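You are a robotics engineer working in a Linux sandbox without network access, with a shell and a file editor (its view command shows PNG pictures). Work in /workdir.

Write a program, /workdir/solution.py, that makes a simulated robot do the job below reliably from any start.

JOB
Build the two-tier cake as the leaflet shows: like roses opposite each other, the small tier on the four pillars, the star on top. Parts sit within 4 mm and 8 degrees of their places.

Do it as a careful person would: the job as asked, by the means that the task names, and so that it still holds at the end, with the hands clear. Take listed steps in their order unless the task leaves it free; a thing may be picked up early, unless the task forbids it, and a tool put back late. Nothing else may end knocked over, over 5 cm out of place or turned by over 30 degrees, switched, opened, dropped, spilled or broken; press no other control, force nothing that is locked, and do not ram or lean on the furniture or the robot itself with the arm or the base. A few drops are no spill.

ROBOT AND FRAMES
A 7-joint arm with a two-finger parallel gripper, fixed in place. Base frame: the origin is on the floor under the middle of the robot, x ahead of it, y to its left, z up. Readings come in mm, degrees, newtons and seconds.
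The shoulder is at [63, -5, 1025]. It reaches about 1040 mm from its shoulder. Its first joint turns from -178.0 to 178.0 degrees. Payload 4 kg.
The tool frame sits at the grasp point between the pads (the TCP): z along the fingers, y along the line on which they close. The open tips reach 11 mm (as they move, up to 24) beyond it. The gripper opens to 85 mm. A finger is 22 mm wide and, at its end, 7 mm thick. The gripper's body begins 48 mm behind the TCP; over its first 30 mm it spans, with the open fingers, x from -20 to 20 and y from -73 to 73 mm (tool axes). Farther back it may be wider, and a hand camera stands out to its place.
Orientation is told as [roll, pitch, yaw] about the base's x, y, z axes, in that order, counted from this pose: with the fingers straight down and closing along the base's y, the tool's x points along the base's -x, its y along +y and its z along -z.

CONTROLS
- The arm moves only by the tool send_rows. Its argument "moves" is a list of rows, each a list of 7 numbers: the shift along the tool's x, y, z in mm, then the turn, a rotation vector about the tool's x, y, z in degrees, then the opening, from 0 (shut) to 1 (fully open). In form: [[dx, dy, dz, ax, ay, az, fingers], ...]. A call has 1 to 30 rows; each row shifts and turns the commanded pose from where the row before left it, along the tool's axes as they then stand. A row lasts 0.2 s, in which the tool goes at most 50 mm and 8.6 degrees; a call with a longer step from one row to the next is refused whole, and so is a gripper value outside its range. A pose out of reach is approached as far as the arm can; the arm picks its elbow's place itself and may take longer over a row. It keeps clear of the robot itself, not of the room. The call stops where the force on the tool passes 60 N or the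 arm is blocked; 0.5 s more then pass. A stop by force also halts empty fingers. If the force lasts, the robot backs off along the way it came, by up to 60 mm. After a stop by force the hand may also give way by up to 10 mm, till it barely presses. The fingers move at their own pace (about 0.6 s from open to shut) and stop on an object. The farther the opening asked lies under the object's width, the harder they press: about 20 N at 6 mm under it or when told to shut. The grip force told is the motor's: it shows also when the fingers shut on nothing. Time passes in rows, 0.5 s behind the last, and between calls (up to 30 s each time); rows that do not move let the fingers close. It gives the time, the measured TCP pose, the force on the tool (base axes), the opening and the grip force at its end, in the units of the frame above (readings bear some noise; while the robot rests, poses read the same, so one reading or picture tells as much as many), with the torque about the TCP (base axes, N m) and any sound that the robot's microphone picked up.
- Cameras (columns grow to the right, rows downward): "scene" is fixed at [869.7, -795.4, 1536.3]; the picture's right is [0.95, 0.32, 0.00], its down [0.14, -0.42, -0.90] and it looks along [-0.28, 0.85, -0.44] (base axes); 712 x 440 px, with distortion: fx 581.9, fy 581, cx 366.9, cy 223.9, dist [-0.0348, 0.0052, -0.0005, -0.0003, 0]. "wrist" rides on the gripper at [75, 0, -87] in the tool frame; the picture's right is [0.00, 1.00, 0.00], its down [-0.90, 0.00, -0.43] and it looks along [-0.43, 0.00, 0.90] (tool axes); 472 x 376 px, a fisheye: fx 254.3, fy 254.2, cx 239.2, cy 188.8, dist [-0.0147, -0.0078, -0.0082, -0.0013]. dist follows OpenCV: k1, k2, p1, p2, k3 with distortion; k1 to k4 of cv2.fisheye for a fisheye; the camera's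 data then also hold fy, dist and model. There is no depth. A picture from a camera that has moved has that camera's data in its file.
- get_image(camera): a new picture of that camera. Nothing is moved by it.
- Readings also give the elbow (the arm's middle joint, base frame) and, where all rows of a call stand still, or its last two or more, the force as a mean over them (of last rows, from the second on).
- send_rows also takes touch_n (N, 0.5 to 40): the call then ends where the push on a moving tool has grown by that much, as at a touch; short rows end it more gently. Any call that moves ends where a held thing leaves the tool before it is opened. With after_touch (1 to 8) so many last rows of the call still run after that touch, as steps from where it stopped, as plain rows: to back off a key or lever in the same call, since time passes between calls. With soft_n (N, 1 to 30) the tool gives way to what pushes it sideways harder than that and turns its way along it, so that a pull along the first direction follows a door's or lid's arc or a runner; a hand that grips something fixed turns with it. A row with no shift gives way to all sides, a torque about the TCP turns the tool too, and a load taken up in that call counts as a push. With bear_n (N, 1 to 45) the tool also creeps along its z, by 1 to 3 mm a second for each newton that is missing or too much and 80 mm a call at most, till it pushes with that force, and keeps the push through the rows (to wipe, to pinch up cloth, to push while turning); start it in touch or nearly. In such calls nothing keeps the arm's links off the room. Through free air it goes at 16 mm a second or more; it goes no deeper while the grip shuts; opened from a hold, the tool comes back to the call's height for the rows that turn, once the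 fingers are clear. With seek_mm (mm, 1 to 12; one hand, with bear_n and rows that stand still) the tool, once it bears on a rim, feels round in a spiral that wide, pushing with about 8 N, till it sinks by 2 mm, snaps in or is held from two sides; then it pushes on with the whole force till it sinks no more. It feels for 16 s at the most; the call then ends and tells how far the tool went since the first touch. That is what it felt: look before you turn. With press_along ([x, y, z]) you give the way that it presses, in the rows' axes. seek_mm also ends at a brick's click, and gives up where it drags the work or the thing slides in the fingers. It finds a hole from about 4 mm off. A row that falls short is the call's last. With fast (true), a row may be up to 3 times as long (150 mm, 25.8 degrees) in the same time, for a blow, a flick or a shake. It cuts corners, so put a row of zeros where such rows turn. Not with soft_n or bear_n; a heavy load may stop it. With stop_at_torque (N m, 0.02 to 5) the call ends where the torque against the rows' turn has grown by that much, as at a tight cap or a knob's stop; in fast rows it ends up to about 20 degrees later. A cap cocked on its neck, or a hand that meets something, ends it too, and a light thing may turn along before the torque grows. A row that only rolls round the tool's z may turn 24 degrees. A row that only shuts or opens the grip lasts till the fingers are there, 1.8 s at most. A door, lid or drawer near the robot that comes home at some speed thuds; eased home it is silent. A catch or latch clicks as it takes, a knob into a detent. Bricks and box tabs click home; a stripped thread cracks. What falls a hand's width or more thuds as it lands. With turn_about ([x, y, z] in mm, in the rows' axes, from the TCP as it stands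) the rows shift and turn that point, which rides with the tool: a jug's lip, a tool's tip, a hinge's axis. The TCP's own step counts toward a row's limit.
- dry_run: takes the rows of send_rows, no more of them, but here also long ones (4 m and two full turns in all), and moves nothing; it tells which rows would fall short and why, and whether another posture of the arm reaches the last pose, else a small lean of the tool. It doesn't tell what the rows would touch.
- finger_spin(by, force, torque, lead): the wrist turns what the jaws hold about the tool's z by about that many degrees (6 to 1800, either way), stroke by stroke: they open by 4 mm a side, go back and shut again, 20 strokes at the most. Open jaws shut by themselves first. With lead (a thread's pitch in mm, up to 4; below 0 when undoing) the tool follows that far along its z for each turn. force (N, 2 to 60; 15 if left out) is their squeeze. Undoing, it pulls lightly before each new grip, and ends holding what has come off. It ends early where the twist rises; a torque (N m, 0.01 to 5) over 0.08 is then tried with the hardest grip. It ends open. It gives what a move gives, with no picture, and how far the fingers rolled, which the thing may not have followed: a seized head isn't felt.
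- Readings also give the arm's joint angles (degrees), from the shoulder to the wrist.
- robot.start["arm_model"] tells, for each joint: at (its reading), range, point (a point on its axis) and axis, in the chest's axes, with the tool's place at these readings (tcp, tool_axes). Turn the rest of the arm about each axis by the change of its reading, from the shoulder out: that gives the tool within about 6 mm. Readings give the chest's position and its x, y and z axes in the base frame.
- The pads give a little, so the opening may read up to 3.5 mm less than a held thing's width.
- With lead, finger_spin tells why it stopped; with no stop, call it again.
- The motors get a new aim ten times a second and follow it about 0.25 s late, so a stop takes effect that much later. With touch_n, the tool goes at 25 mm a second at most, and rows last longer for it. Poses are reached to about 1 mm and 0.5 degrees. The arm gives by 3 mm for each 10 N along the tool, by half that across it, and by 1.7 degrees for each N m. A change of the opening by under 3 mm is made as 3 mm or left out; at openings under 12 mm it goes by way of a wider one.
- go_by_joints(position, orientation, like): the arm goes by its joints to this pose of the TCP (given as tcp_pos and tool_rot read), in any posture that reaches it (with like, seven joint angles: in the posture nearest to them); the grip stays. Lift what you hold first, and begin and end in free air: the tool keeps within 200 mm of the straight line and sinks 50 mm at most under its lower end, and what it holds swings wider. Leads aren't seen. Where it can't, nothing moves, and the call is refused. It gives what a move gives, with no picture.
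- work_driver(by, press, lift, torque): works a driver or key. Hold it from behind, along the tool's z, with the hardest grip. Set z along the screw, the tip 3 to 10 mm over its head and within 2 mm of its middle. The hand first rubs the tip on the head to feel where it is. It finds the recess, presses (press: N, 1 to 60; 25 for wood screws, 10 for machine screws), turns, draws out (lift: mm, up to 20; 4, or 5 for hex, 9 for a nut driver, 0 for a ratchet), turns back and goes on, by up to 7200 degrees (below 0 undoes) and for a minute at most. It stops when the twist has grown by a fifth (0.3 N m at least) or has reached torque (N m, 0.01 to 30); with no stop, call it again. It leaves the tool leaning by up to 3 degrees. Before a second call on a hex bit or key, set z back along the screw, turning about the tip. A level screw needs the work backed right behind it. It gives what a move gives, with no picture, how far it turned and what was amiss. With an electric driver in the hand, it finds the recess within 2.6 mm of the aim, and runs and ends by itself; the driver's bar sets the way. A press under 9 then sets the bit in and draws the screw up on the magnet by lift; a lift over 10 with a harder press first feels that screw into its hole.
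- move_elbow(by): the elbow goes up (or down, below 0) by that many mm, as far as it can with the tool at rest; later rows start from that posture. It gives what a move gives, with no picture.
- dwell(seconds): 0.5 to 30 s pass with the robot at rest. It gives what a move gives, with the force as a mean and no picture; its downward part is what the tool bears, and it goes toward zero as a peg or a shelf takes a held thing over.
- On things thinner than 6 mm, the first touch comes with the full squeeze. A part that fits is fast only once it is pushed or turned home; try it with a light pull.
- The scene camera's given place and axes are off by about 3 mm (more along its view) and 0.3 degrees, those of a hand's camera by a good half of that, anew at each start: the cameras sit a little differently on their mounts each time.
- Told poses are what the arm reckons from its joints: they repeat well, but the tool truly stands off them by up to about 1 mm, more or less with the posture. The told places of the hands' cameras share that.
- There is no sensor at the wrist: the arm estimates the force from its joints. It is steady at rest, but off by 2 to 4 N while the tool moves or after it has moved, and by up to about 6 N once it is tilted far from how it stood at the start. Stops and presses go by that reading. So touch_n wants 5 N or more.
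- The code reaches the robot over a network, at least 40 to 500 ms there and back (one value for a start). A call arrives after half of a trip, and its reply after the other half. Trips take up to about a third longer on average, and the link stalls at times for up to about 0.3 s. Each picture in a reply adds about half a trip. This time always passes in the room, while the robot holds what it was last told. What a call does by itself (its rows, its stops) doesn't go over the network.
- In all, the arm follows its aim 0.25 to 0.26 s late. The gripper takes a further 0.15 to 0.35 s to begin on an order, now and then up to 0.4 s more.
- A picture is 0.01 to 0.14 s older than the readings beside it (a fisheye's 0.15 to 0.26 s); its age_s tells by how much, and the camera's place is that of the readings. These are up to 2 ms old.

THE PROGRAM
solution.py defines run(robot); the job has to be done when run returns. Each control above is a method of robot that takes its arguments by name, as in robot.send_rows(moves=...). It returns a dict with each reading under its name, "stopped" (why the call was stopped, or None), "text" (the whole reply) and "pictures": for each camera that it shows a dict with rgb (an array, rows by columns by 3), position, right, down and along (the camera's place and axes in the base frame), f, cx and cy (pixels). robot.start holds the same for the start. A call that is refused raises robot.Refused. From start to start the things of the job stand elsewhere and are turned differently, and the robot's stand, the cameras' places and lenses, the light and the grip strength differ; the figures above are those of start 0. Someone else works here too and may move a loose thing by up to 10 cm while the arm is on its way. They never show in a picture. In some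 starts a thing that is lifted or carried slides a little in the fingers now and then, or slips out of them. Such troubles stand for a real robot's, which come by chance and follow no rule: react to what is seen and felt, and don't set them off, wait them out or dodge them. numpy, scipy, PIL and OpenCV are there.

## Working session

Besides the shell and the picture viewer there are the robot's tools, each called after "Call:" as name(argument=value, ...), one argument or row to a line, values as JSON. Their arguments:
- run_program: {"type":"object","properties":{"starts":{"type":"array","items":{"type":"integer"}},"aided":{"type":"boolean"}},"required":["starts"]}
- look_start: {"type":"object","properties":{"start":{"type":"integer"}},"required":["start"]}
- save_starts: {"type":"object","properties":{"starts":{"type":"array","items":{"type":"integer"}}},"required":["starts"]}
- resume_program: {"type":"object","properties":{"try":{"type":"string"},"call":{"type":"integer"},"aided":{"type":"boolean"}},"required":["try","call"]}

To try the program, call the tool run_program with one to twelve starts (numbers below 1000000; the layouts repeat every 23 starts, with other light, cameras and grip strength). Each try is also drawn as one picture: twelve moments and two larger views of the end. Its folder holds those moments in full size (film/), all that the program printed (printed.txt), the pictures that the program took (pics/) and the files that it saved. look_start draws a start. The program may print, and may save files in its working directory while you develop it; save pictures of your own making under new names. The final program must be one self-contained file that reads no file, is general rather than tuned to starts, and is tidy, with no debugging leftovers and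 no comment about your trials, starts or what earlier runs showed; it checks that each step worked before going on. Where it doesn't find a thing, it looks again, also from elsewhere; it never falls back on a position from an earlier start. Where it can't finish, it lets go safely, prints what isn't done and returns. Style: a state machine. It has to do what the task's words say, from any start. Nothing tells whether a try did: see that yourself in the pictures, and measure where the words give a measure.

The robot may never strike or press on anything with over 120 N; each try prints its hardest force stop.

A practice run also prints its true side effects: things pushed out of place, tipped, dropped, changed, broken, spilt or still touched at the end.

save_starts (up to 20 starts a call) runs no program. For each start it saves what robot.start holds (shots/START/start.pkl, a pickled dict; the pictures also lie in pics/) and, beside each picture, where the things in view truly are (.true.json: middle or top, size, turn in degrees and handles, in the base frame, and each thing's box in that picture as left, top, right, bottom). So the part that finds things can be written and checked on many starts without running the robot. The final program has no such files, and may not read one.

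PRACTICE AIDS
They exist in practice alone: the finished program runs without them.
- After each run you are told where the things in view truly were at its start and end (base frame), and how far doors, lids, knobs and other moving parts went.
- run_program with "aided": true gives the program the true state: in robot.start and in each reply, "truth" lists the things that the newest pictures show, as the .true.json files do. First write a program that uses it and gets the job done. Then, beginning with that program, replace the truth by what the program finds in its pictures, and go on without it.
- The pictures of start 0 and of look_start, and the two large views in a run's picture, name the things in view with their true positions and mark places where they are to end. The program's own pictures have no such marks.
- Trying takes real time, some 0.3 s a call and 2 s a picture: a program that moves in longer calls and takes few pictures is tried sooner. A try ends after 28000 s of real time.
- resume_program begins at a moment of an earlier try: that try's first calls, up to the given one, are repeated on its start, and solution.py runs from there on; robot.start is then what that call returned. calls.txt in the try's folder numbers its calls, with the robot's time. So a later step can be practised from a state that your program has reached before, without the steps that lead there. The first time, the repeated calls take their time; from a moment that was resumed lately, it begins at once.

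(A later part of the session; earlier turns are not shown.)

```bash
cd /workdir && sed -n 1,330p src/h_job.py
```

```text
# --------------------------------------------------------------------------------------
# The job
# --------------------------------------------------------------------------------------
State = enum.Enum("State", "SURVEY CHOOSE FIND PICK LAY INSERT CHECK REACH_TIER LIFT_TIER SET_TIER "
                           "CHECK_TIER NUDGE_TIER RECOVER FINISH DONE")
Step = namedtuple("Step", "name kind colour hole")
Part = namedtuple("Part", "kind colour pose")

# The leaflet's steps. Holes count as in CAKE_HOLES; the star's plane holds the yellow roses.
STEPS = [Step("back pink rose", ROSE, "pink", 1), Step("left yellow rose", ROSE, "yellow", 2),
         Step("right yellow rose", ROSE, "yellow", 0), Step("front pink rose", ROSE, "pink", 3),
         Step("back left pillar", PILLAR, None, 5), Step("back right pillar", PILLAR, None, 4),
         Step("front left pillar", PILLAR, None, 6), Step("front right pillar", PILLAR, None, 7),
         Step("small tier", TIER, None, None), Step("star", STAR, None, None)]
GUIDED = {ROSE: 20.0, PILLAR: 48.0, STAR: 28.0}      # how deep a tip goes while it is held
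ENTERED = 10.0                                       # from this depth on it is surely in its hole
HOLE_SIZE = {ROSE: ROSE_HOLE, PILLAR: PILLAR_HOLE, STAR: STAR_HOLE}
CLEAR_OUTLINE, FAINT_OUTLINE = 0.3, 0.22
MOST_TROUBLES, MOST_LAYINGS, MOST_NUDGES = 8, 5, 6   # for one step


class Job:
    def __init__(self, robot):
        self.arm = Arm(robot)
        self.planner = Planner(self.arm)
        self.things = self.planner.things
        self.cake = self.bench = self.tier = None
        self.parts = {}                     # the loose parts by name
        self.names = (f"part {number}" for number in itertools.count())
        self.done = []
        self.step = self.target = self.load = self.places = self.carry = self.lost_at = None
        self.troubles = self.layings = self.nudges = 0

    def run(self):
        state = State.SURVEY
        while state is not State.DONE:
            try:
                state = getattr(self, state.name.lower())()
            except (Trouble, self.arm.robot.Refused) as trouble:
                print(f"{self.step.name if self.step else 'survey'}: {trouble}")
                self.troubles += 1
                state = State.FINISH if self.troubles > MOST_TROUBLES + 2 else State.RECOVER

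    # ---- looking ------------------------------------------------------------------------
    def look_from(self, eye, target):
        """A view of the target from about there, as a list that is empty if there is none."""
        pose = self.planner.viewpoint(eye, target, self.load)
        if pose is None or not self.planner.try_travel(pose, self.load):
            return []
        return [self.arm.look()]

    def look_round(self, target, height, radius, count=3):
        """Views of the target from a circle above it; from new sides after each trouble."""
        first = bearing(self.arm.kinematics.outward(target)) + 60 + 50 * self.troubles
        eyes = target + height * Z + radius * heading(first + np.arange(count) * 360 / count)
        return [view for eye in eyes for view in self.look_from(eye, target)]

    def look_over(self, spots):
        """Views from high above these spots of the bench."""
        return [view for spot in self.bench.apply(flat(spots))
                for view in self.look_from(spot + 300 * Z, spot)]

    # ---- what is where ------------------------------------------------------------------
    def on_counter(self, point):
        x, y, z = self.bench.local(point)
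        return COUNTER_END < x < 440 and COUNTER_FRONT < y < 330 and 2 < z < CAKE_HEIGHT + 40

    def beside_cake(self, point):
        return self.on_counter(point) and self.cake.local(point)[0] < -BOARD_RADIUS - 20

    def at_rest(self, head):
        """Whether a rose with its head there would lie on something."""
        return self.on_counter(head) and 3 < min(
            solid.distance(head) for name in ("counter", "rack", "cake", "fountain kit")
            for solid in self.things[name]) < 23

    def hole(self, step):
        """The mouth of the hole that the step's part goes into."""
        if step.kind is STAR:
            return self.tier.p + TIER_HEIGHT * Z
        return self.cake.apply(CAKE_HOLES[step.hole])

    def seat(self, step):
        """The pose in which the step's part is to end."""
        if step.kind is TIER:
            return self.cake.shifted((PILLAR_BASE - PILLAR_CAP) * Z)
        return upright(step.kind, self.hole(step) - SEATED[step.kind] * Z, self.cake.R[:, 0])

    def note(self, part):
        """Enters a loose part, in place of an earlier entry for it."""
        for name, known in list(self.parts.items()):
            if known.kind is part.kind and length(known.pose.p - part.pose.p) < 20:
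                self.forget(name)
        name = next(self.names)
        self.parts[name], self.things[name] = part, part.kind.solids(part.pose)
        return name

    def forget(self, name):
        self.parts.pop(name, None)
        self.things.pop(name, None)

    def note_cake(self, cake):
        self.cake, self.things["cake"] = cake, cake_solids(cake)
        for step in self.done:
            if step.hole is not None:
                self.things[step.name] = step.kind.solids(self.seat(step))

    def note_tier(self, tier):
        self.tier, self.things["small tier"] = tier, TIER.solids(tier)

    def note_roses(self, views):
        """Enters the loose roses that the views show, and returns their names."""
        for name, (kind, colour, pose) in list(self.parts.items()):
            steep = [view for view in views if angle_between(view.eye - pose.p, Z) < 40
                     and view.sees(pose.p + ring(ROSE_RADIUS, 8)).all()]
            if kind is ROSE and len(steep) > 1 and not any(rose_shows(view, colour, pose)
                                                           for view in steep):
                self.forget(name)
        seated = [self.seat(step).p for step in self.done if step.kind is ROSE]
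        names, floors = [], self.bench.p[2] + np.array([0.0, RACK_HEIGHT, CAKE_HEIGHT])
        for colour in ("pink", "yellow"):
            for head in find_heads(views, colour, self.at_rest):
                if any(length(head - place) < 12 for place in seated):
                    continue
                pose = lying_rose(views, colour, head, floors)
                for standing in in_sockets(ROSE, self.bench):
                    if length(head - standing.p) < 7:
                        pose = standing.shifted((head - standing.p) * [1, 1, 0])
                if pose is not None:
                    names.append(self.note(Part(ROSE, colour, pose)))
        return names

    def candidates(self):
        """The known parts that fit the step: the one that was handled last, then the nearest."""
        names = [name for name, part in self.parts.items()
                 if (part.kind, part.colour) == (self.step.kind, self.step.colour)]
        return sorted(names, key=lambda name: (name != self.target,
                                               length(self.parts[name].pose.p - self.cake.p)))

    # ---- survey -------------------------------------------------------------------------
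    def survey(self):
        """Finds the large tier, calibrates the camera on it and maps the bench."""
        self.things.clear()
        self.parts.clear()
        self.things["mast"] = [Cylinder(np.r_[MAST, 0], Z, MAST_RADIUS, 0, 2000)]
        self.things["counter"] = [Cylinder(np.zeros(3), Z, 3000, 0, COUNTER_HEIGHT + 160)]
        views, cake = self.survey_cake()
        counter = cake.p[2] - CAKE_HEIGHT
        bench = find_rack(views, counter, cake)
        for angle in (-35, -55, 35, 55):
            if bench is None:
                spot = cake.turned(Z, angle, self.arm.kinematics.shoulder).p
                views += self.look_from(spot + 280 * Z, spot)
                bench = find_rack(views, counter, cake)
        if bench is None:
            raise Trouble("the rack is not in sight")
        self.bench = bench
        self.note_cake(nearest_quarter(cake, bench.yaw))
        leaflet = find_leaflet(views, bench, cake)
        if leaflet is None:
            raise Trouble("the leaflet is not in sight")
        self.things.update(fixtures(bench), leaflet=leaflet_solids(leaflet))

        near = [view for x, y in ((-90, -70), (100, -70), (100, 130), (-90, 130))
                for view in self.look_from(bench.apply([x, y, 310]), bench.apply([x, 0.8 * y, 0]))]
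        self.bench = bench = refine_rack(views + near, bench) or bench
        self.things.update(fixtures(bench))
        for kind in (PILLAR, STAR):
            for pose in in_sockets(kind, bench):
                self.note(Part(kind, None, pose))
        self.note_roses(near)
        self.locate_tier(views)
        self.troubles = 0
        return State.CHOOSE

    def survey_cake(self):
        """Views of the large tier from many sides, and its pose."""
        arm, planner, views = self.arm, self.planner, []
        home = planner.home().turned(Z, 15.0 * self.troubles, arm.kinematics.shoulder)
        for angle in (0, 35, -35, 70, -70, 105, -105):
            if planner.try_travel(home.turned(Z, angle, arm.kinematics.shoulder)):
                views.append(arm.look())
                cake = find_cake(views[-1], COUNTER_HEIGHT + CAKE_HEIGHT)
                if cake is not None:
                    break
        else:
            raise Trouble("the large tier is not in sight")
        outward = arm.kinematics.outward(cake.p)
        for distance, tilt, swing, twist in ((220, 15, 0, 0), (240, 15, 0, 80), (240, 15, 0, -80),
                                             (230, 42, 0, 0), (250, 35, -60, -50), (250, 35, 60, 50)):
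            way = turn(Z, swing + 10 * self.troubles) @ outward
            rotation = axes(-Z * cos(tilt) + way * sin(tilt), way) @ turn(Z, twist)
            sight = unit(rotation @ arm.camera.R @ [0, -0.2, 1])
            pose = Pose(cake.p - distance * sight - rotation @ arm.camera.p, rotation)
            if np.isfinite(planner.costs([[pose]], arm.opening, 5, 6)[0]) and planner.try_travel(pose):
                views.append(arm.look())
        cake, misfit = calibrate(views, cake)
        if misfit > 1.5:
            raise Trouble("the pictures of the large tier disagree")
        return views, cake

    def locate_tier(self, views):
        """Enters the small tier on its stand, from these views or else from new ones."""
        base, left = self.bench.p[2] + STAND_HEIGHT, self.bench.local(self.cake.p)[0] - 230
        tier = find_tier(views, base, self.bench.yaw, self.beside_cake)
        for spot in itertools.product((left, left - 90), (0, 110)):
            if tier is None:
                views = views + self.look_over([spot])
                tier = find_tier(views, base, self.bench.yaw, self.beside_cake)
        if tier is None:
            raise Trouble("the small tier is not in sight")
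        self.note_tier(tier)
        self.things["stand"] = [Cylinder(tier.p, Z, STAND_RADIUS + 4, -STAND_HEIGHT, 0)]

    def choose(self):
        """Takes up the leaflet's next step."""
        step = next((step for step in STEPS if step not in self.done), None)
        if step != self.step:
            self.step, self.troubles, self.layings = step, 0, 0
        if step is None or self.troubles > MOST_TROUBLES or self.layings > MOST_LAYINGS:
            return State.FINISH
        return State.REACH_TIER if step.kind is TIER else State.FIND

    # ---- roses, pillars and star --------------------------------------------------------
    def find(self):
        """Settles on a part for the present step and, if it lies loose, measures its pose."""
        self.arm.grip(FULL_OPENING)
        if self.lost_at is not None:
            place, self.lost_at = np.r_[self.lost_at[:2], self.bench.p[2]], None
            self.note_parts(self.look_round(place, 300, 90, 4))
        if not self.candidates():
            shift = 35 * (self.troubles % 3)
            self.note_parts(self.look_over(np.array(SEARCH_SPOTS) - shift * (self.troubles > 0)))
        if not self.candidates():
            raise Trouble("no such part is in sight")
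        self.target = self.candidates()[0]
        if self.step.kind is ROSE:
            place = self.parts[self.target].pose.p
            views = self.look_round(place, 230, 80)
            self.forget(self.target)
            seen = [name for name in self.note_roses(views) if name in self.candidates()]
            if not seen:
                self.lost_at = place
                raise Trouble("the part is not where it was")
            self.target = min(seen, key=lambda name: length(self.parts[name].pose.p - place))
            if length(self.parts[self.target].pose.p - place) > 40:
                raise Trouble("the part is not where it was")
        return State.PICK

    def note_parts(self, views):
        self.note_roses(views)

    def plan_pick(self):
        """The tool pose and load with which to take the target: to insert it, or else to lay it
        down at one of self.places."""
        planner, name = self.planner, self.target
        kind, _, pose = self.parts[name]
        plan, self.places = planner.plan_pick(name, pose, TO_INSERT[kind],
                                              lambda load: self.insert_options(load)[1].min()), None
        if kind in TO_LAY and (plan is None or plan[0] > 3.5 + 1.5 * self.layings):
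            places = planner.resting_places(name, kind, self.bench)
            other = planner.plan_pick(name, pose, TO_LAY[kind], lambda load: planner.lay_options(
                name, load, places)[1].min())
            if other is not None and (plan is None or other[0] < plan[0]):
                plan, self.places = other, places
        if plan is None:
            self.target = self.candidates()[-1]
            raise Trouble("the part can not be reached")
        return plan[1:]

    def pick(self):
        """Makes sure that the part is still there, takes it and lifts it."""
        arm, (kind, colour, pose) = self.arm, self.parts[self.target]
        grasp, load = self.plan_pick()
        arm.grip(load.width + SPARE_OPENING)
        self.planner.travel(grasp.shifted(-APPROACH * grasp.axis))
        view = arm.look()
        if kind is not ROSE: note('there', fit_outline([view], kind.shape, pose, (2, 2, 0.5, 1.5, 1.5, 3), floor=self.bench.p[2] + RACK_HEIGHT)[1].round(2))
        if kind is ROSE and not rose_shows(view, colour, pose):
            raise Trouble("the part has moved")
        if not arm.straight(grasp, step=5.0, touch_n=8) and arm.pose.gap(grasp)[0] > 3:
            raise Trouble("the fingers met something")
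        arm.grip(0)
        if abs(arm.opening - load.width) > 0.42 * load.width:
            raise Trouble(f"the fingers shut to {arm.opening} mm")
        self.load = squared(load, arm.opening)
        self.forget(self.target)
        arm.straight(arm.aim.shifted(lift(grasp, load)), step=8.0)
        self.check_load()
        return State.INSERT if self.places is None else State.LAY

    def check_load(self):
        if self.arm.opening < self.load.width / 2:
            raise Trouble("the part has left the fingers")

    def let_go(self):
        self.arm.grip(self.load.width + SPARE_OPENING)
        self.load = None

    def draw_back(self):
        self.arm.straight(self.arm.aim.shifted(-APPROACH * self.arm.aim.axis), step=10.0)

    def lay(self):
        """Puts the part down where it can be taken up better."""
        arm, load = self.arm, self.load
        tools, costs = self.planner.lay_options(self.target, load, self.places)
        if np.isinf(costs.min()):
            raise Trouble("there is no place to put the part down")
        tool = tools[costs.argmin()]
        self.planner.travel(tool.shifted(0.7 * lift(tool, load)), load)
        self.check_load()
        arm.straight(tool, step=5.0, touch_n=6)
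        self.let_go()
        self.draw_back()
        self.target = self.note(Part(load.kind, self.step.colour, tool.times(load.hold)))
        self.layings += 1
        return State.CHOOSE

    def insert_options(self, load):
        return self.planner.insert_options(load, self.hole(self.step), GUIDED[load.kind],
                                           self.cake.R[:, 0])

    def held_part(self, view, hole):
        """The pose of the part in the hand, over that hole."""
        kind, guess = self.load.kind, view.tool.times(self.load.hold)
        part = held_rose(view, self.step.colour, guess) if kind is ROSE \
            else swung_to(guess, kind, view.eye, held_tip(view, kind, guess, hole))
        if part is None:
```

```bash
cd /workdir && sed -n 331,620p src/h_job.py; cat src/z_run.py dev/run.py dev/hooks.py dev/skip.py mk.sh; cat t16.py t5.py
```

```text
            raise Trouble("the part's tip does not show")
        self.load = self.load._replace(hold=view.tool.inverse().times(part))
        return part

    def insert(self):
        """Guides the tip into its hole along the line of sight, lowers the part and lets go."""
        arm, kind, hole = self.arm, self.step.kind, self.hole(self.step)
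        tools, costs = self.insert_options(self.load)
        if np.isinf(costs.min()):
            raise Trouble("the hole can not be reached with this hold")
        detours = self.planner.detours(tools)
        tool = tools[(costs + np.abs(detours - 0.25 * (self.troubles % 3)) / 3).argmin()]
        across = tool.times(self.load.hold).R[:, 0]
        hover = HOVER * Z + (12 if kind is PILLAR else 5) * unit(
            (hole - tool.apply(arm.camera.p)) * [1, 1, 0])
        self.planner.travel(tool.shifted(hover), self.load)
        for _ in range(4):
            self.check_load()
            view = arm.look()
            hole = dark_spot(view, hole, HOLE_SIZE[kind], 5.0)
            if hole is None:
                self.relocate_cake()
                raise Trouble("the hole is not where it was")
            part = self.held_part(view, hole)
            note('tilt', angle_between(part.axis, -Z).round(1), 'hole', hole - self.hole(self.step))
            if angle_between(part.axis, -Z) < 130 / kind.tip:
                break
            tool = upright(kind, hole, across).times(self.load.hold.inverse())
            arm.straight(tool.shifted(hover), step=8.0, swing=3.0)
        else:
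            raise Trouble("the part does not come upright")

        tip = part.apply(kind.tip * Z)
        mouth = arm.aim.shifted(hole - tip)
        path = line(arm.aim, mouth.shifted(7 * unit(view.eye - tip)), 5.0)
        path += line(path[-1], mouth.shifted(-1 * Z), 2.5)
        path += line(path[-1], mouth.shifted(-GUIDED[kind] * Z), 4.0)
        arm.follow(path, touch_n=5)
        self.check_load()
        note('depth', round(mouth.p[2] - arm.pose.p[2], 1))
        if mouth.p[2] - arm.pose.p[2] < ENTERED:
            raise Trouble("the part does not go into its hole")
        self.let_go()
        return State.CHECK

    def relocate_cake(self):
        """Looks whether the large tier still stands where it stood."""
        for view in self.look_round(self.cake.p, 330, 60, 2):
            cake = find_cake(view, self.cake.p[2], self.cake.yaw)
            if cake is not None and length(cake.p - self.cake.p) > 3:
                self.note_cake(cake)

    def seated_part(self, views, seat):
        """The pose of the step's part, standing in its hole at or over its seat; or None."""
        kind = self.step.kind
        if kind is ROSE:
            return standing_rose(views, self.step.colour, seat)
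        part, score = fit_outline(views, kind.shape, seat, (1, 1, 6, 1.5, 1.5, 6 if kind is STAR else 0.1),
                                  floor=self.hole(self.step)[2])
        note('score', round(score, 2))
        return part if score > (CLEAR_OUTLINE if len(views) == 1 else FAINT_OUTLINE) else None

    def check(self):
        """Makes sure that the step's part sits in its place; if it sits badly, takes it again."""
        step, seat = self.step, self.seat(self.step)
        self.things[step.name] = step.kind.solids(seat)
        views = [self.arm.look()]
        self.draw_back()
        part = self.seated_part(views, seat)
        note('seated', part and part.p - seat.p)
        if part is None or not sits_well(part, seat):
            views += self.look_round(seat.p, 130, 100)
            part = self.seated_part(views, seat)
            note('seated again', part and part.p - seat.p)
        if part is not None and sits_well(part, seat):
            self.done.append(step)
            return State.CHOOSE
        del self.things[step.name]
        if part is None:
            self.lost_at = seat.p
            raise Trouble("the part is not in its hole")
        self.target, self.layings = self.note(Part(step.kind, step.colour, part)), self.layings + 1
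        return State.FINISH if self.layings > MOST_LAYINGS else State.PICK

    # ---- the small tier -----------------------------------------------------------------
    def enter_gate(self, carry):
        """Takes the posture in which the hand lies level for that carry."""
        self.planner.reset_posture(None)
        self.carry = carry
        for joints in ROUND_THE_MAST * carry.kinematics.behind + [carry.gate]:
            if not self.arm.hop(joints):
                raise Trouble("the arm can not take the posture for the small tier")

    def leave_gate(self):
        """Goes back from a level pose, clear of the plate, to the usual posture."""
        arm, planner, carry = self.arm, self.planner, self.carry
        top = Pose(*carry.kinematics.tools(carry.gate))
        if arm.aim.p[2] < top.p[2] - 60 and arm.aim.gap(top)[1] < 120:
            path = planner.level_route(carry.kinematics, arm.aim, top, arm.opening)
            arm.glide(path or line(arm.aim, arm.aim.shifted(150 * Z)), step=25.0, swing=4.0)
        for joints in ROUND_THE_MAST[::-1] * carry.kinematics.behind:
            arm.hop(joints)
        home = planner.home(self.cake.p)
        arm.jump(home, arm.kinematics.solve(*stacked([home]))[0][0])
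        self.carry = None

    def reach_tier(self):
        """Measures the small tier and brings the level hand beside its plate."""
        arm = self.arm
        arm.grip(FULL_OPENING)
        self.locate_tier(self.look_round(self.tier.p + 25 * Z, 210, 40))
        postures = [Kinematics(arm.robot.start, 90.0, 0.0, behind) for behind in (False, True)]
        arm.grip(WEDGE_STAGES[0][0])
        carries = self.planner.carries(postures, self.tier, self.seat(self.step))
        for carry in itertools.islice(carries, 6):
            note(carry.wedge, carry.kinematics.behind, round(carry.seat.yaw))
            self.enter_gate(carry)
            onward = [carry.wedge.tool(self.tier, *stage) for stage in WEDGE_STAGES[::2]]
            onward += carry.way_over[::4] + [carry.wedge.tool(carry.seat, *RELEASE), carry.way_out[0]]
            if (arm.reaches(carry.way_in) and arm.glide(carry.way_in, step=25.0, swing=4.0)
                    and arm.reaches(onward)):
                return State.LIFT_TIER
            self.leave_gate()
        raise Trouble("the plate can not be reached")

    def wedge_stages(self, stages):
        for stage in stages:
            if stage[0] != self.arm.asked:
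                self.arm.grip(stage[0])
            self.arm.straight(self.carry.wedge.tool(self.tier, *stage), step=1.5, swing=1.0)

    def lift_tier(self):
        """Wedges the plate between the fingers and lifts the tier off its stand."""
        arm, wedge = self.arm, self.carry.wedge
        seen, score = fit_outline([arm.look()], TIER_SHAPE, self.tier, (3, 3, 1.5, 0.3, 0.3, 0.1))
        note('side', seen.p - self.tier.p, round(score, 2))
        if score < CLEAR_OUTLINE:
            raise Trouble("the small tier has moved")
        self.tier = Pose(seen.p, self.tier.R)
        entry = wedge.tool(self.tier, *WEDGE_STAGES[0]).shifted(-1.5 * wedge.way(self.tier))
        if not arm.straight(entry, step=4.0, touch_n=8):
            raise Trouble("the fingers met something")
        self.load = wedge.load()
        self.wedge_stages(WEDGE_STAGES[1:])
        arm.straight(arm.aim.shifted(TIER_LIFT * Z), step=4.0)
        self.measure_hold(arm.look())
        return State.SET_TIER

    def measure_hold(self, view):
        """Measures how the tier hangs, counted from the commanded pose."""
        tier, score = fit_outline([view], TIER_SHAPE, self.arm.aim.times(self.load.hold),
                                  (3, 3, 1.5, 4, 4, 0.1), view.tool)
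        note('hold', tier.apply(26 * Z), round(angle_between(tier.axis, Z), 1), round(score, 2), self.arm.squeeze, self.arm.opening)
        if score < CLEAR_OUTLINE:
            raise Trouble("the small tier does not hang in the fingers as it should")
        self.load = self.load._replace(hold=self.arm.aim.inverse().times(tier))

    def set_tier(self):
        """Lowers the plate's far hole over its peg, then tips the plate down onto the others."""
        arm, carry = self.arm, self.carry
        if not arm.glide(carry.way_over, step=12.0, swing=2.0):
            raise Trouble("the arm did not arrive over the pillars")
        for _ in range(2):
            view = arm.look()
            self.measure_hold(view)
            cake, score = fit_outline([view], PILLARS_SHAPE, self.cake, (2, 2, 1.5, 0.1, 0.1, 0.1))
            note('pillars', cake.p - self.cake.p, round(score, 2))
            seat = carry.seat.shifted((cake.p - self.cake.p) * (score > FAINT_OUTLINE))
            tool = perching_tool(seat, self.load.hold, arm.aim)
            arm.straight(tool.shifted(17.0 * Z), step=3.0, swing=1.0)
        arm.straight(tool, step=1.5)

        tier, lower = tool.times(self.load.hold), -np.sign(tool.R[2, 1]) * Y
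        borne = tier.local(tool.apply(finger_tip(WEDGE_GAP) * Z + self.load.width / 2 * lower))
        for opening, share in ((WEDGE_GAP, 0.6), (14.0, 0.3), (RELEASE[0], 0.0)):
            if opening != arm.asked:
                arm.grip(opening)
            place = perched(seat, unit(Z + share * (tier.axis - Z))).apply(borne * [1, 1, 0])
            fingertip = finger_tip(opening) * Z + opening / 2 * lower
            arm.straight(Pose(place - tool.R @ fingertip, tool.R), step=1.5)
        arm.look()
        self.load = None
        self.note_tier(carry.seat)
        arm.straight(arm.aim.shifted(-2.5 * Z))
        way_out = carry.way_out[0].p - carry.wedge.tool(carry.seat, *RELEASE).p
        arm.straight(arm.aim.shifted(way_out), step=5.0)
        self.leave_gate()
        return State.CHECK_TIER

    def check_tier(self):
        """Makes sure that the plate lies on the pillars' caps."""
        seat = nearest_quarter(self.seat(self.step), self.tier.yaw)
        self.arm.grip(FULL_OPENING)
        views = self.look_round(seat.p + TIER_HEIGHT * Z, 170, 70)
        tier, score = fit_outline(views, TIER_SHAPE, seat.shifted(4 * Z), (4, 4, 5, 4, 4, 0.1))
        note('seat', tier.p - seat.p, round(angle_between(tier.axis, Z), 1), round(score, 2))
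        if score < FAINT_OUTLINE:
            raise Trouble("the small tier does not show on the pillars")
        self.note_tier(tier)
        if length(tier.p - seat.p) > 3.5 or tier.p[2] > seat.p[2] + 2.2 or angle_between(tier.axis, Z) > 2.2:
            return State.NUDGE_TIER if self.nudges < MOST_NUDGES else State.FINISH
        self.done.append(self.step)
        return State.CHOOSE

    def nudge_tier(self):
        """Pushes the plate's rim back where it stands out, so that its holes find the pegs."""
        arm, seat = self.arm, self.seat(self.step)
        self.nudges += 1
        way = unit((self.tier.p - seat.p) * [1, 1, 0])
        rim = seat.p + (PLATE_RADIUS + FINGER_WIDTH / 2 - min(0.6 * self.nudges, 2.0)) * way
        options = [[Pose(rim + (finger_tip(0) - 5) * Z + offset, axes(-Z, side * way))
                    for offset in (18 * way + 70 * Z, 18 * way, 0 * way)] for side in (1, -1)]
        costs = self.planner.costs(options, 0, 3, 10, ignored=["small tier"])
        if np.isinf(costs.min()):
            raise Trouble("the plate's rim can not be reached")
        above, beside, end = options[costs.argmin()]
        arm.grip(0)
        self.planner.travel(above)
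        if arm.straight(beside, step=5.0, touch_n=8):
            arm.straight(end, step=1.0, touch_n=6)
        arm.follow(line(arm.aim, beside, 5.0) + line(beside, above, 10.0))
        return State.CHECK_TIER

    def put_tier_back(self):
        """Returns the tier to its stand, if it is held, and draws the fingers away from it."""
        arm, carry = self.arm, self.carry
        if self.load is not None:
            here = int(np.argmin([length(pose.p - arm.aim.p) for pose in carry.way_over]))
            arm.glide(carry.way_over[here::-1], step=12.0, swing=2.0)
            self.wedge_stages(WEDGE_STAGES[::-1])
            self.load = None
        if length(arm.aim.p - carry.way_in[-1].p) < 100:
            arm.straight(carry.way_in[-1], step=5.0)
        self.leave_gate()

    # ---- when a step has not worked -----------------------------------------------------
    def recover(self):
        """Brings the hand back into free air and tells where to begin again."""
        arm = self.arm
        arm.rest()
        arm.look()
        if self.step is None:
            return State.SURVEY if self.troubles < 4 else State.FINISH
        if self.carry is not None:
            self.put_tier_back()
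        elif self.step.kind is TIER:
            if self.tier.p[2] > self.cake.p[2] and self.troubles <= MOST_TROUBLES:
                return State.CHECK_TIER
        elif self.load is not None and arm.opening > self.load.width / 2:
            tip = arm.aim.times(self.load.hold).apply(self.load.kind.tip * Z)
            if tip[2] < self.hole(self.step)[2] + 40:
                arm.straight(arm.aim.shifted(35 * Z), step=8.0)
            if self.places is None and self.troubles % 3:
                return State.INSERT
            self.places = self.planner.resting_places(self.target, self.load.kind, self.bench)
            return State.LAY
        else:
            if self.load is not None:
                self.lost_at, self.load = arm.aim.apply(self.load.hold.p), None
            if self.planner.gaps([arm.aim], arm.opening)[0] < 20:
                arm.grip(max(arm.asked, arm.opening + SPARE_OPENING))
                self.draw_back()
        return State.CHOOSE

    def finish(self):
        """Lets go of what is held, lifts the hand clear and tells what is not done."""
        arm = self.arm
        try:
            if self.carry is not None:
                self.put_tier_back()
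            if self.load is not None:
                arm.straight(arm.aim.shifted((self.bench.p[2] - arm.aim.p[2]) * Z), touch_n=6)
                self.let_go()
                self.draw_back()
            self.planner.try_travel(self.planner.home())
        except (Trouble, arm.robot.Refused) as trouble:
            print(f"clearing the hand: {trouble}")
        missing = [step.name for step in STEPS if step not in self.done]
        print("Not done: " + ", ".join(missing) if missing else "The cake is built.")
        return State.DONE


def run(robot):
    Job(robot).run()
import time as _time, traceback as _tb
_SKIP = globals().get('_SKIP', ())
def _wrap(name):
    f = getattr(Job, name)
    def g(self):
        t = _time.process_time(); c = _STATE['call']; n = len(_LOG); r = None
        try:
            r = f(self); return r
        finally:
            l = self.load; x = ''
            if l is not None: x = 'hold %s ax %s w %s' % (l.hold.p, l.hold.axis.round(2).tolist(), self.arm.opening)
            if name in ('find',) and self.target in self.parts: p = self.parts[self.target].pose; x = '%s tilt %.0f' % (self.bench.local(p.p), angle_between(p.axis, -Z))
            _NOTES.append('%s/%s c%d v%d-%d cpu%.0f t%s %s' % (self.step.name if self.step else '', name, c, n, len(_LOG), _time.process_time() - t, (_STATE.get('last') or {}).get('time_s'), x))
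    setattr(Job, name, g)
_NOTES = []
for _s in State:
    if hasattr(Job, _s.name.lower()): _wrap(_s.name.lower())
_print = print
def print(*a):
    _NOTES.append('      ' + ' '.join(map(str, a))); _print(*a)
def note(*a): _NOTES.append('      ' + ' '.join(map(str, a)))
def run(robot):
    job = Job(_Spy(robot)); _STATE['job'] = job
    for s in _SKIP: STEPS.remove([x for x in STEPS if x.name == s][0])
    try: job.run()
    except Exception: print(_tb.format_exc()[-1500:])
    finally:
        _save(); open('notes.txt', 'w').write('\n'.join(_NOTES) + '\n')
        _pk.dump(dict(cake=job.cake and tuple(job.cake), bench=job.bench and tuple(job.bench), tier=job.tier and tuple(job.tier), mount=job.arm.mount), open('job.pkl', 'wb'))


# ===== development hooks =====
import pickle as _pk
np.set_printoptions(precision=1, suppress=True, linewidth=200)
_LOG = []
_STATE = {'call': 0, 'truth': None, 'tag': ''}
class _Spy:
    def __init__(s, robot): s._r = robot; s.start = robot.start; s.Refused = robot.Refused
    def __getattr__(s, name):
        f = getattr(s._r, name)
        def call(**k):
            _STATE['call'] += 1
            o = f(**k)
            if 'truth' in o: _STATE['truth'] = o['truth']
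            if name == 'dry_run':
                if 'fall short' in o['text']: note('   dry:', o['text'][:260])
            elif name != 'get_image':
                _STATE['last'] = {a: b for a, b in o.items() if a not in ('pictures', 'truth')}
                _CALLS.append('%d %s n=%s %s t=%s p=%s r=%s F=%s T=%s w=%s g=%s j=%s %s %s' % (_STATE['call'], name, len(k.get('moves', [])), {a: b for a, b in k.items() if a != 'moves'}, o.get('time_s'), o.get('tcp_pos'), o.get('tool_rot'), o.get('ft_force'), o.get('ft_torque'), o.get('grip_width'), o.get('grip_force'), o.get('joint angles'), o.get('stopped'), [l for l in o['text'].split('\n') if l.split(':')[0] not in _STD]))
                extra = [l for l in o['text'].split('\n') if l.split(':')[0] not in _STD and 'joints allow' not in l and 'mean force' not in l and not l.startswith('stopped')]
                if o.get('stopped') or extra: print('   call', _STATE['call'], (o.get('stopped') or '')[:70], extra, o.get('ft_force'))
            return o
        return call
_CALLS = []
_STD = ('time_s', 'tcp_pos', 'tool_rot', 'ft_force', 'ft_torque', 'grip_width', 'grip_force', 'joint angles', 'elbow', 'chest position', 'chest axes')
_look = Arm.look
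def _spy_look(self):
    v = _look(self)
    import inspect
    v.tag = _STATE['tag'] or '/'.join(f.function for f in inspect.stack()[1:4][::-1])
    v.n = len(_LOG)
    _LOG.append(dict(tag=v.tag, call=_STATE['call'], rgb=v.rgb.astype(np.uint8), told=tuple(v.told), tool=tuple(v.tool), opening=v.opening, focal=v.focal, centre=v.centre, lens=v.lens, mount=self.mount.copy(), truth=_STATE['truth'], last=_STATE.get('last'), hold=(lambda l: l and tuple(l.hold))(getattr(_STATE.get('job'),'load',None)), step=(lambda x: x and x.name)(getattr(_STATE.get('job'),'step',None))))
    return v
Arm.look = _spy_look
def _save():
    _pk.dump(_LOG, open('views.pkl', 'wb'))
    open('moves.txt', 'w').write('\n'.join(_CALLS))
_SKIP=("back pink rose","left yellow rose","right yellow rose","front pink rose")
#!/bin/bash
# usage: mk.sh [extra files]  -> solution.py (and lib.py for offline use)
cd /workdir; cat src/[a-w]_*.py > lib.py; cat lib.py "$@" > solution.py; python3 -m py_compile solution.py
from t5 import *
for s in map(int,sys.argv[1:]) if len(sys.argv)>1 else range(23):
    P,B,cake,tier=tier_world(s); st=load(s); t0=time.time()
    P.things['stand']=[Cylinder(tier.p,Z,STAND_RADIUS+4,-STAND_HEIGHT,0)]
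    c=next(P.carries([Kinematics(st,90,0,b) for b in (False,True)],tier,cake.shifted(48*Z)),None)
    if not c: print(s,'NONE'); continue
    K=c.kinematics; w=c.wedge; e=w.tool(tier,*WEDGE_STAGES[0]); end=w.tool(c.seat,RELEASE_GAP,-1.2)
    m=lambda r:'%.1f'%K.margins(*stacked(r)).min()
    print('%2d %s %d/%d s%d turn %d in'%(s,'BEH' if K.behind else 'fro',*w,wrap(c.seat.yaw-tier.yaw)),e.local(c.way_in[-1].p).round(),'out',end.local(c.way_out[0].p).round(),m(c.way_in),m(c.way_over),m(c.way_out),'gaps',P.gaps([e],66,ignored=['small tier','counter','stand']),P.gaps([end],24),'t %.0f'%(time.time()-t0),flush=True)
from offline import *
from tools_view import truth, load
import time,sys
class Fake:
    def __init__(s,st): s.start=st
def world(s):
    T=truth(s); st=[t for t in T if 'star' in t['name']][0]; B=level_pose(*st['centre'][:2],850,-45)
    arm=Arm(Fake(load(s))); P=Planner(arm); arm.aim=P.home()
    P.things['mast']=[Cylinder(np.r_[MAST,0],Z,MAST_RADIUS,0,2000)]; P.things.update(fixtures(B)); L=[t for t in T if 'large' in t['name']]
    cake=nearest_quarter(level_pose(*L[0]['centre'][:2],932,L[0]['yaw']),-45)
    P.things['cake']=cake_solids(cake); P.things['leaflet']=leaflet_solids(leaflet_frame(B,-280,max(215,B.local(cake.p)[1]+140),0))
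    tier=Pose(B.apply([-541,0,45]),B.R); P.things['tier']=TIER.solids(tier)
    for i,(x,y) in enumerate(RACK_PILLAR_SOCKETS): P.things['p%d'%i]=PILLAR.solids(upright(PILLAR,B.apply([x,y,5])))
    P.things['star']=STAR.solids(upright(STAR,B.apply([0,0,5]),B.R[:,0]))
    R=[]
    for t in T:
        if 'rose' in t['name']:
            ax=heading(t['yaw']+90)*sin(t['tilt'])-Z*cos(t['tilt']); c=np.array(t['centre'])
            if 60<t['tilt']<80: c[2]+=2
            R.append((t['name'][0],Pose(c-15.5*ax,axes(ax,Z+.01*X)))); P.things['r%d'%(len(R)-1)]=ROSE.solids(R[-1][1])
    if s==7: R.append(('p',Pose(B.apply([120,31+4,13]),axes(heading(113.),Z)))); P.things['r3']=ROSE.solids(R[-1][1])
    return P,B,cake,tier,R
if __name__=='__main__':
  sl=lambda l:np.degrees(np.arctan2(l.hold.R[0,2],l.hold.R[2,2])).round()
  for s in map(int,sys.argv[1:]) if len(sys.argv)>1 else range(23):
    P,B,cake,tier,R=world(s); t0=time.time(); out=[]
    for i,(c,r) in enumerate(R):
        n='r%d'%i; hole=cake.apply(CAKE_HOLES[0 if c=='y' else 1])
        pl=P.plan_pick(n,r,TO_INSERT[ROSE],lambda l:P.insert_options(l,hole,20,X)[1].min())
        if pl is not None and pl[0]<3.5: out.append('%s direct %d %.1f'%(c,sl(pl[2]),pl[0])); continue
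        places=P.resting_places(n,ROSE,B)
        pl=P.plan_pick(n,r,TO_LAY[ROSE],lambda l:P.lay_options(n,l,places)[1].min())
        if pl is None: out.append(c+' NONE %s'%B.local(r.p)); continue
        t,co=P.lay_options(n,pl[2],places); k=co.argmin(); q=places[0][k//2]
        out.append('%s lay %d/%d w%d %.1f>(%d,%d,a%d %.1f)'%(c,angle_between(pl[2].hold.axis,Z),np.degrees(np.arcsin(pl[2].hold.axis[1])).round(),pl[2].width,pl[0],*B.local(q.p)[:2],wrap(bearing(q.axis)+45),places[1][k//2]))
    print('%2d'%s,' | '.join(out),'t%.0f'%(time.time()-t0),flush=True)
def tier_world(s):
    P,B,cake,tier,R=world(s)
    for k in list(P.things):
        if k[0] in 'rp' and k!='rack': del P.things[k]
    P.things['small tier']=P.things.pop('tier')
    for i,h in enumerate(cake.apply(CAKE_HOLES)):
        k=ROSE if i<4 else PILLAR
        P.things['s%d'%i]=k.solids(upright(k,h-SEATED[k]*Z))
    return P,B,cake,tier
```

```bash
cd /workdir && sed -i 's/RELEASE_GAP,-1.2/*RELEASE/' t16.py && (timeout 550 python3 t16.py 0 1 2 3 4 5 6 7 8 9 10 11 > o1.txt 2>&1 &  timeout 550 python3 t16.py 12 13 14 15 16 17 18 19 20 21 22 > o2.txt 2>&1; wait); cat o1.txt o2.txt
```

```text
 0 fro 324/-19 s1 turn 4 in [ -5.   0. -35.] out [  0.   0. -35.] 12.4 9.0 27.4 gaps [15.] [7.5] t 13
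 1 BEH 237/-19 s1 turn 0 in [ -5.   0. -35.] out [  0.   0. -35.] 11.6 9.4 12.6 gaps [33.] [10.9] t 10
 2 fro 318/-27 s1 turn -5 in [-11.   0. -33.] out [ -0.   0. -40.] 4.0 3.9 18.8 gaps [12.3] [8.5] t 13
 3 BEH 237/-19 s1 turn -4 in [ -5.   0. -35.] out [ -0.   0. -35.] 12.4 7.1 9.7 gaps [33.] [10.9] t 10
 4 fro 330/-19 s1 turn -2 in [ -5.   0. -35.] out [  0.   0. -35.] 10.7 6.5 26.1 gaps [18.6] [9.9] t 11
 5 BEH 222/-36 s1 turn 6 in [-17.   0. -31.] out [  0.   0. -40.] 10.6 7.8 12.6 gaps [26.3] [10.1] t 10
 6 fro 318/-27 s1 turn 4 in [-11.   0. -33.] out [  0.   0. -40.] 6.2 5.2 22.2 gaps [8.6] [8.5] t 13
 7 fro 342/53 s1 turn 7 in [  2.   0. -45.] out [ 38.   0. -14.] 5.7 5.0 24.1 gaps [20.7] [1.6] t 10
 8 fro 339/53 s1 turn 0 in [ 18.   0. -36.] out [ 17.   0. -36.] 5.4 5.6 21.5 gaps [8.3] [3.3] t 11
 9 BEH 234/-19 s1 turn -6 in [ -5.   0. -35.] out [ -0.   0. -35.] 12.0 3.3 8.9 gaps [29.3] [7.5] t 19
10 fro 330/-11 s1 turn 1 in [-17.   0. -36.] out [ -0.   0. -35.] 4.3 5.0 25.7 gaps [20.4] [6.4] t 11
11 BEH 228/-27 s-1 turn 2 in [ 11.   0. -33.] out [  0.   0. -40.] 12.3 7.6 8.4 gaps [27.1] [8.5] t 11
12 fro 327/-19 s1 turn 1 in [ -5.   0. -35.] out [  0.   0. -35.] 16.4 12.1 31.3 gaps [15.4] [10.9] t 14
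13 fro 339/53 s1 turn 7 in [  2.   0. -45.] out [ 17.   0. -36.] 5.2 5.5 25.7 gaps [13.8] [3.3] t 11
14 BEH 228/-27 s1 turn -3 in [-11.   0. -33.] out [ -0.   0. -40.] 12.4 9.4 12.3 gaps [27.1] [8.5] t 11
15 BEH 225/36 s1 turn 13 in [  2.   0. -40.] out [ 15.   0. -32.] 4.9 3.1 6.8 gaps [24.] [10.1] t 10
16 fro 330/-11 s1 turn 3 in [  0.   0. -35.] out [  0.   0. -35.] 9.8 7.0 25.0 gaps [14.] [6.4] t 12
17 fro 279/11 s-1 turn 85 in [-52.   0. -19.] out [ 42.   0. -35.] 2.6 1.2 6.9 gaps [21.7] [6.1] t 29
18 fro 324/-19 s1 turn 1 in [ -5.   0. -35.] out [  0.   0. -35.] 5.7 4.0 19.7 gaps [5.] [7.5] t 13
19 BEH 222/27 s1 turn 3 in [ 11.   0. -33.] out [  0.   0. -40.] 7.7 9.3 13.2 gaps [24.] [-6.9] t 11
20 BEH 231/-27 s1 turn 3 in [-11.   0. -33.] out [ -0.   0. -40.] 12.5 8.9 11.7 gaps [29.6] [10.5] t 10
21 fro 327/-19 s1 turn -3 in [ -5.   0. -35.] out [ -0.   0. -35.] 16.4 11.1 31.3 gaps [18.4] [10.9] t 13
22 fro 318/-27 s1 turn -13 in [-11.   0. -33.] out [  0.   0. -40.] 6.4 5.5 20.9 gaps [13.9] [8.5] t 13
```

```bash
cd /workdir && ./mk.sh dev/hooks.py dev/run.py
```

```text
(no output)
```

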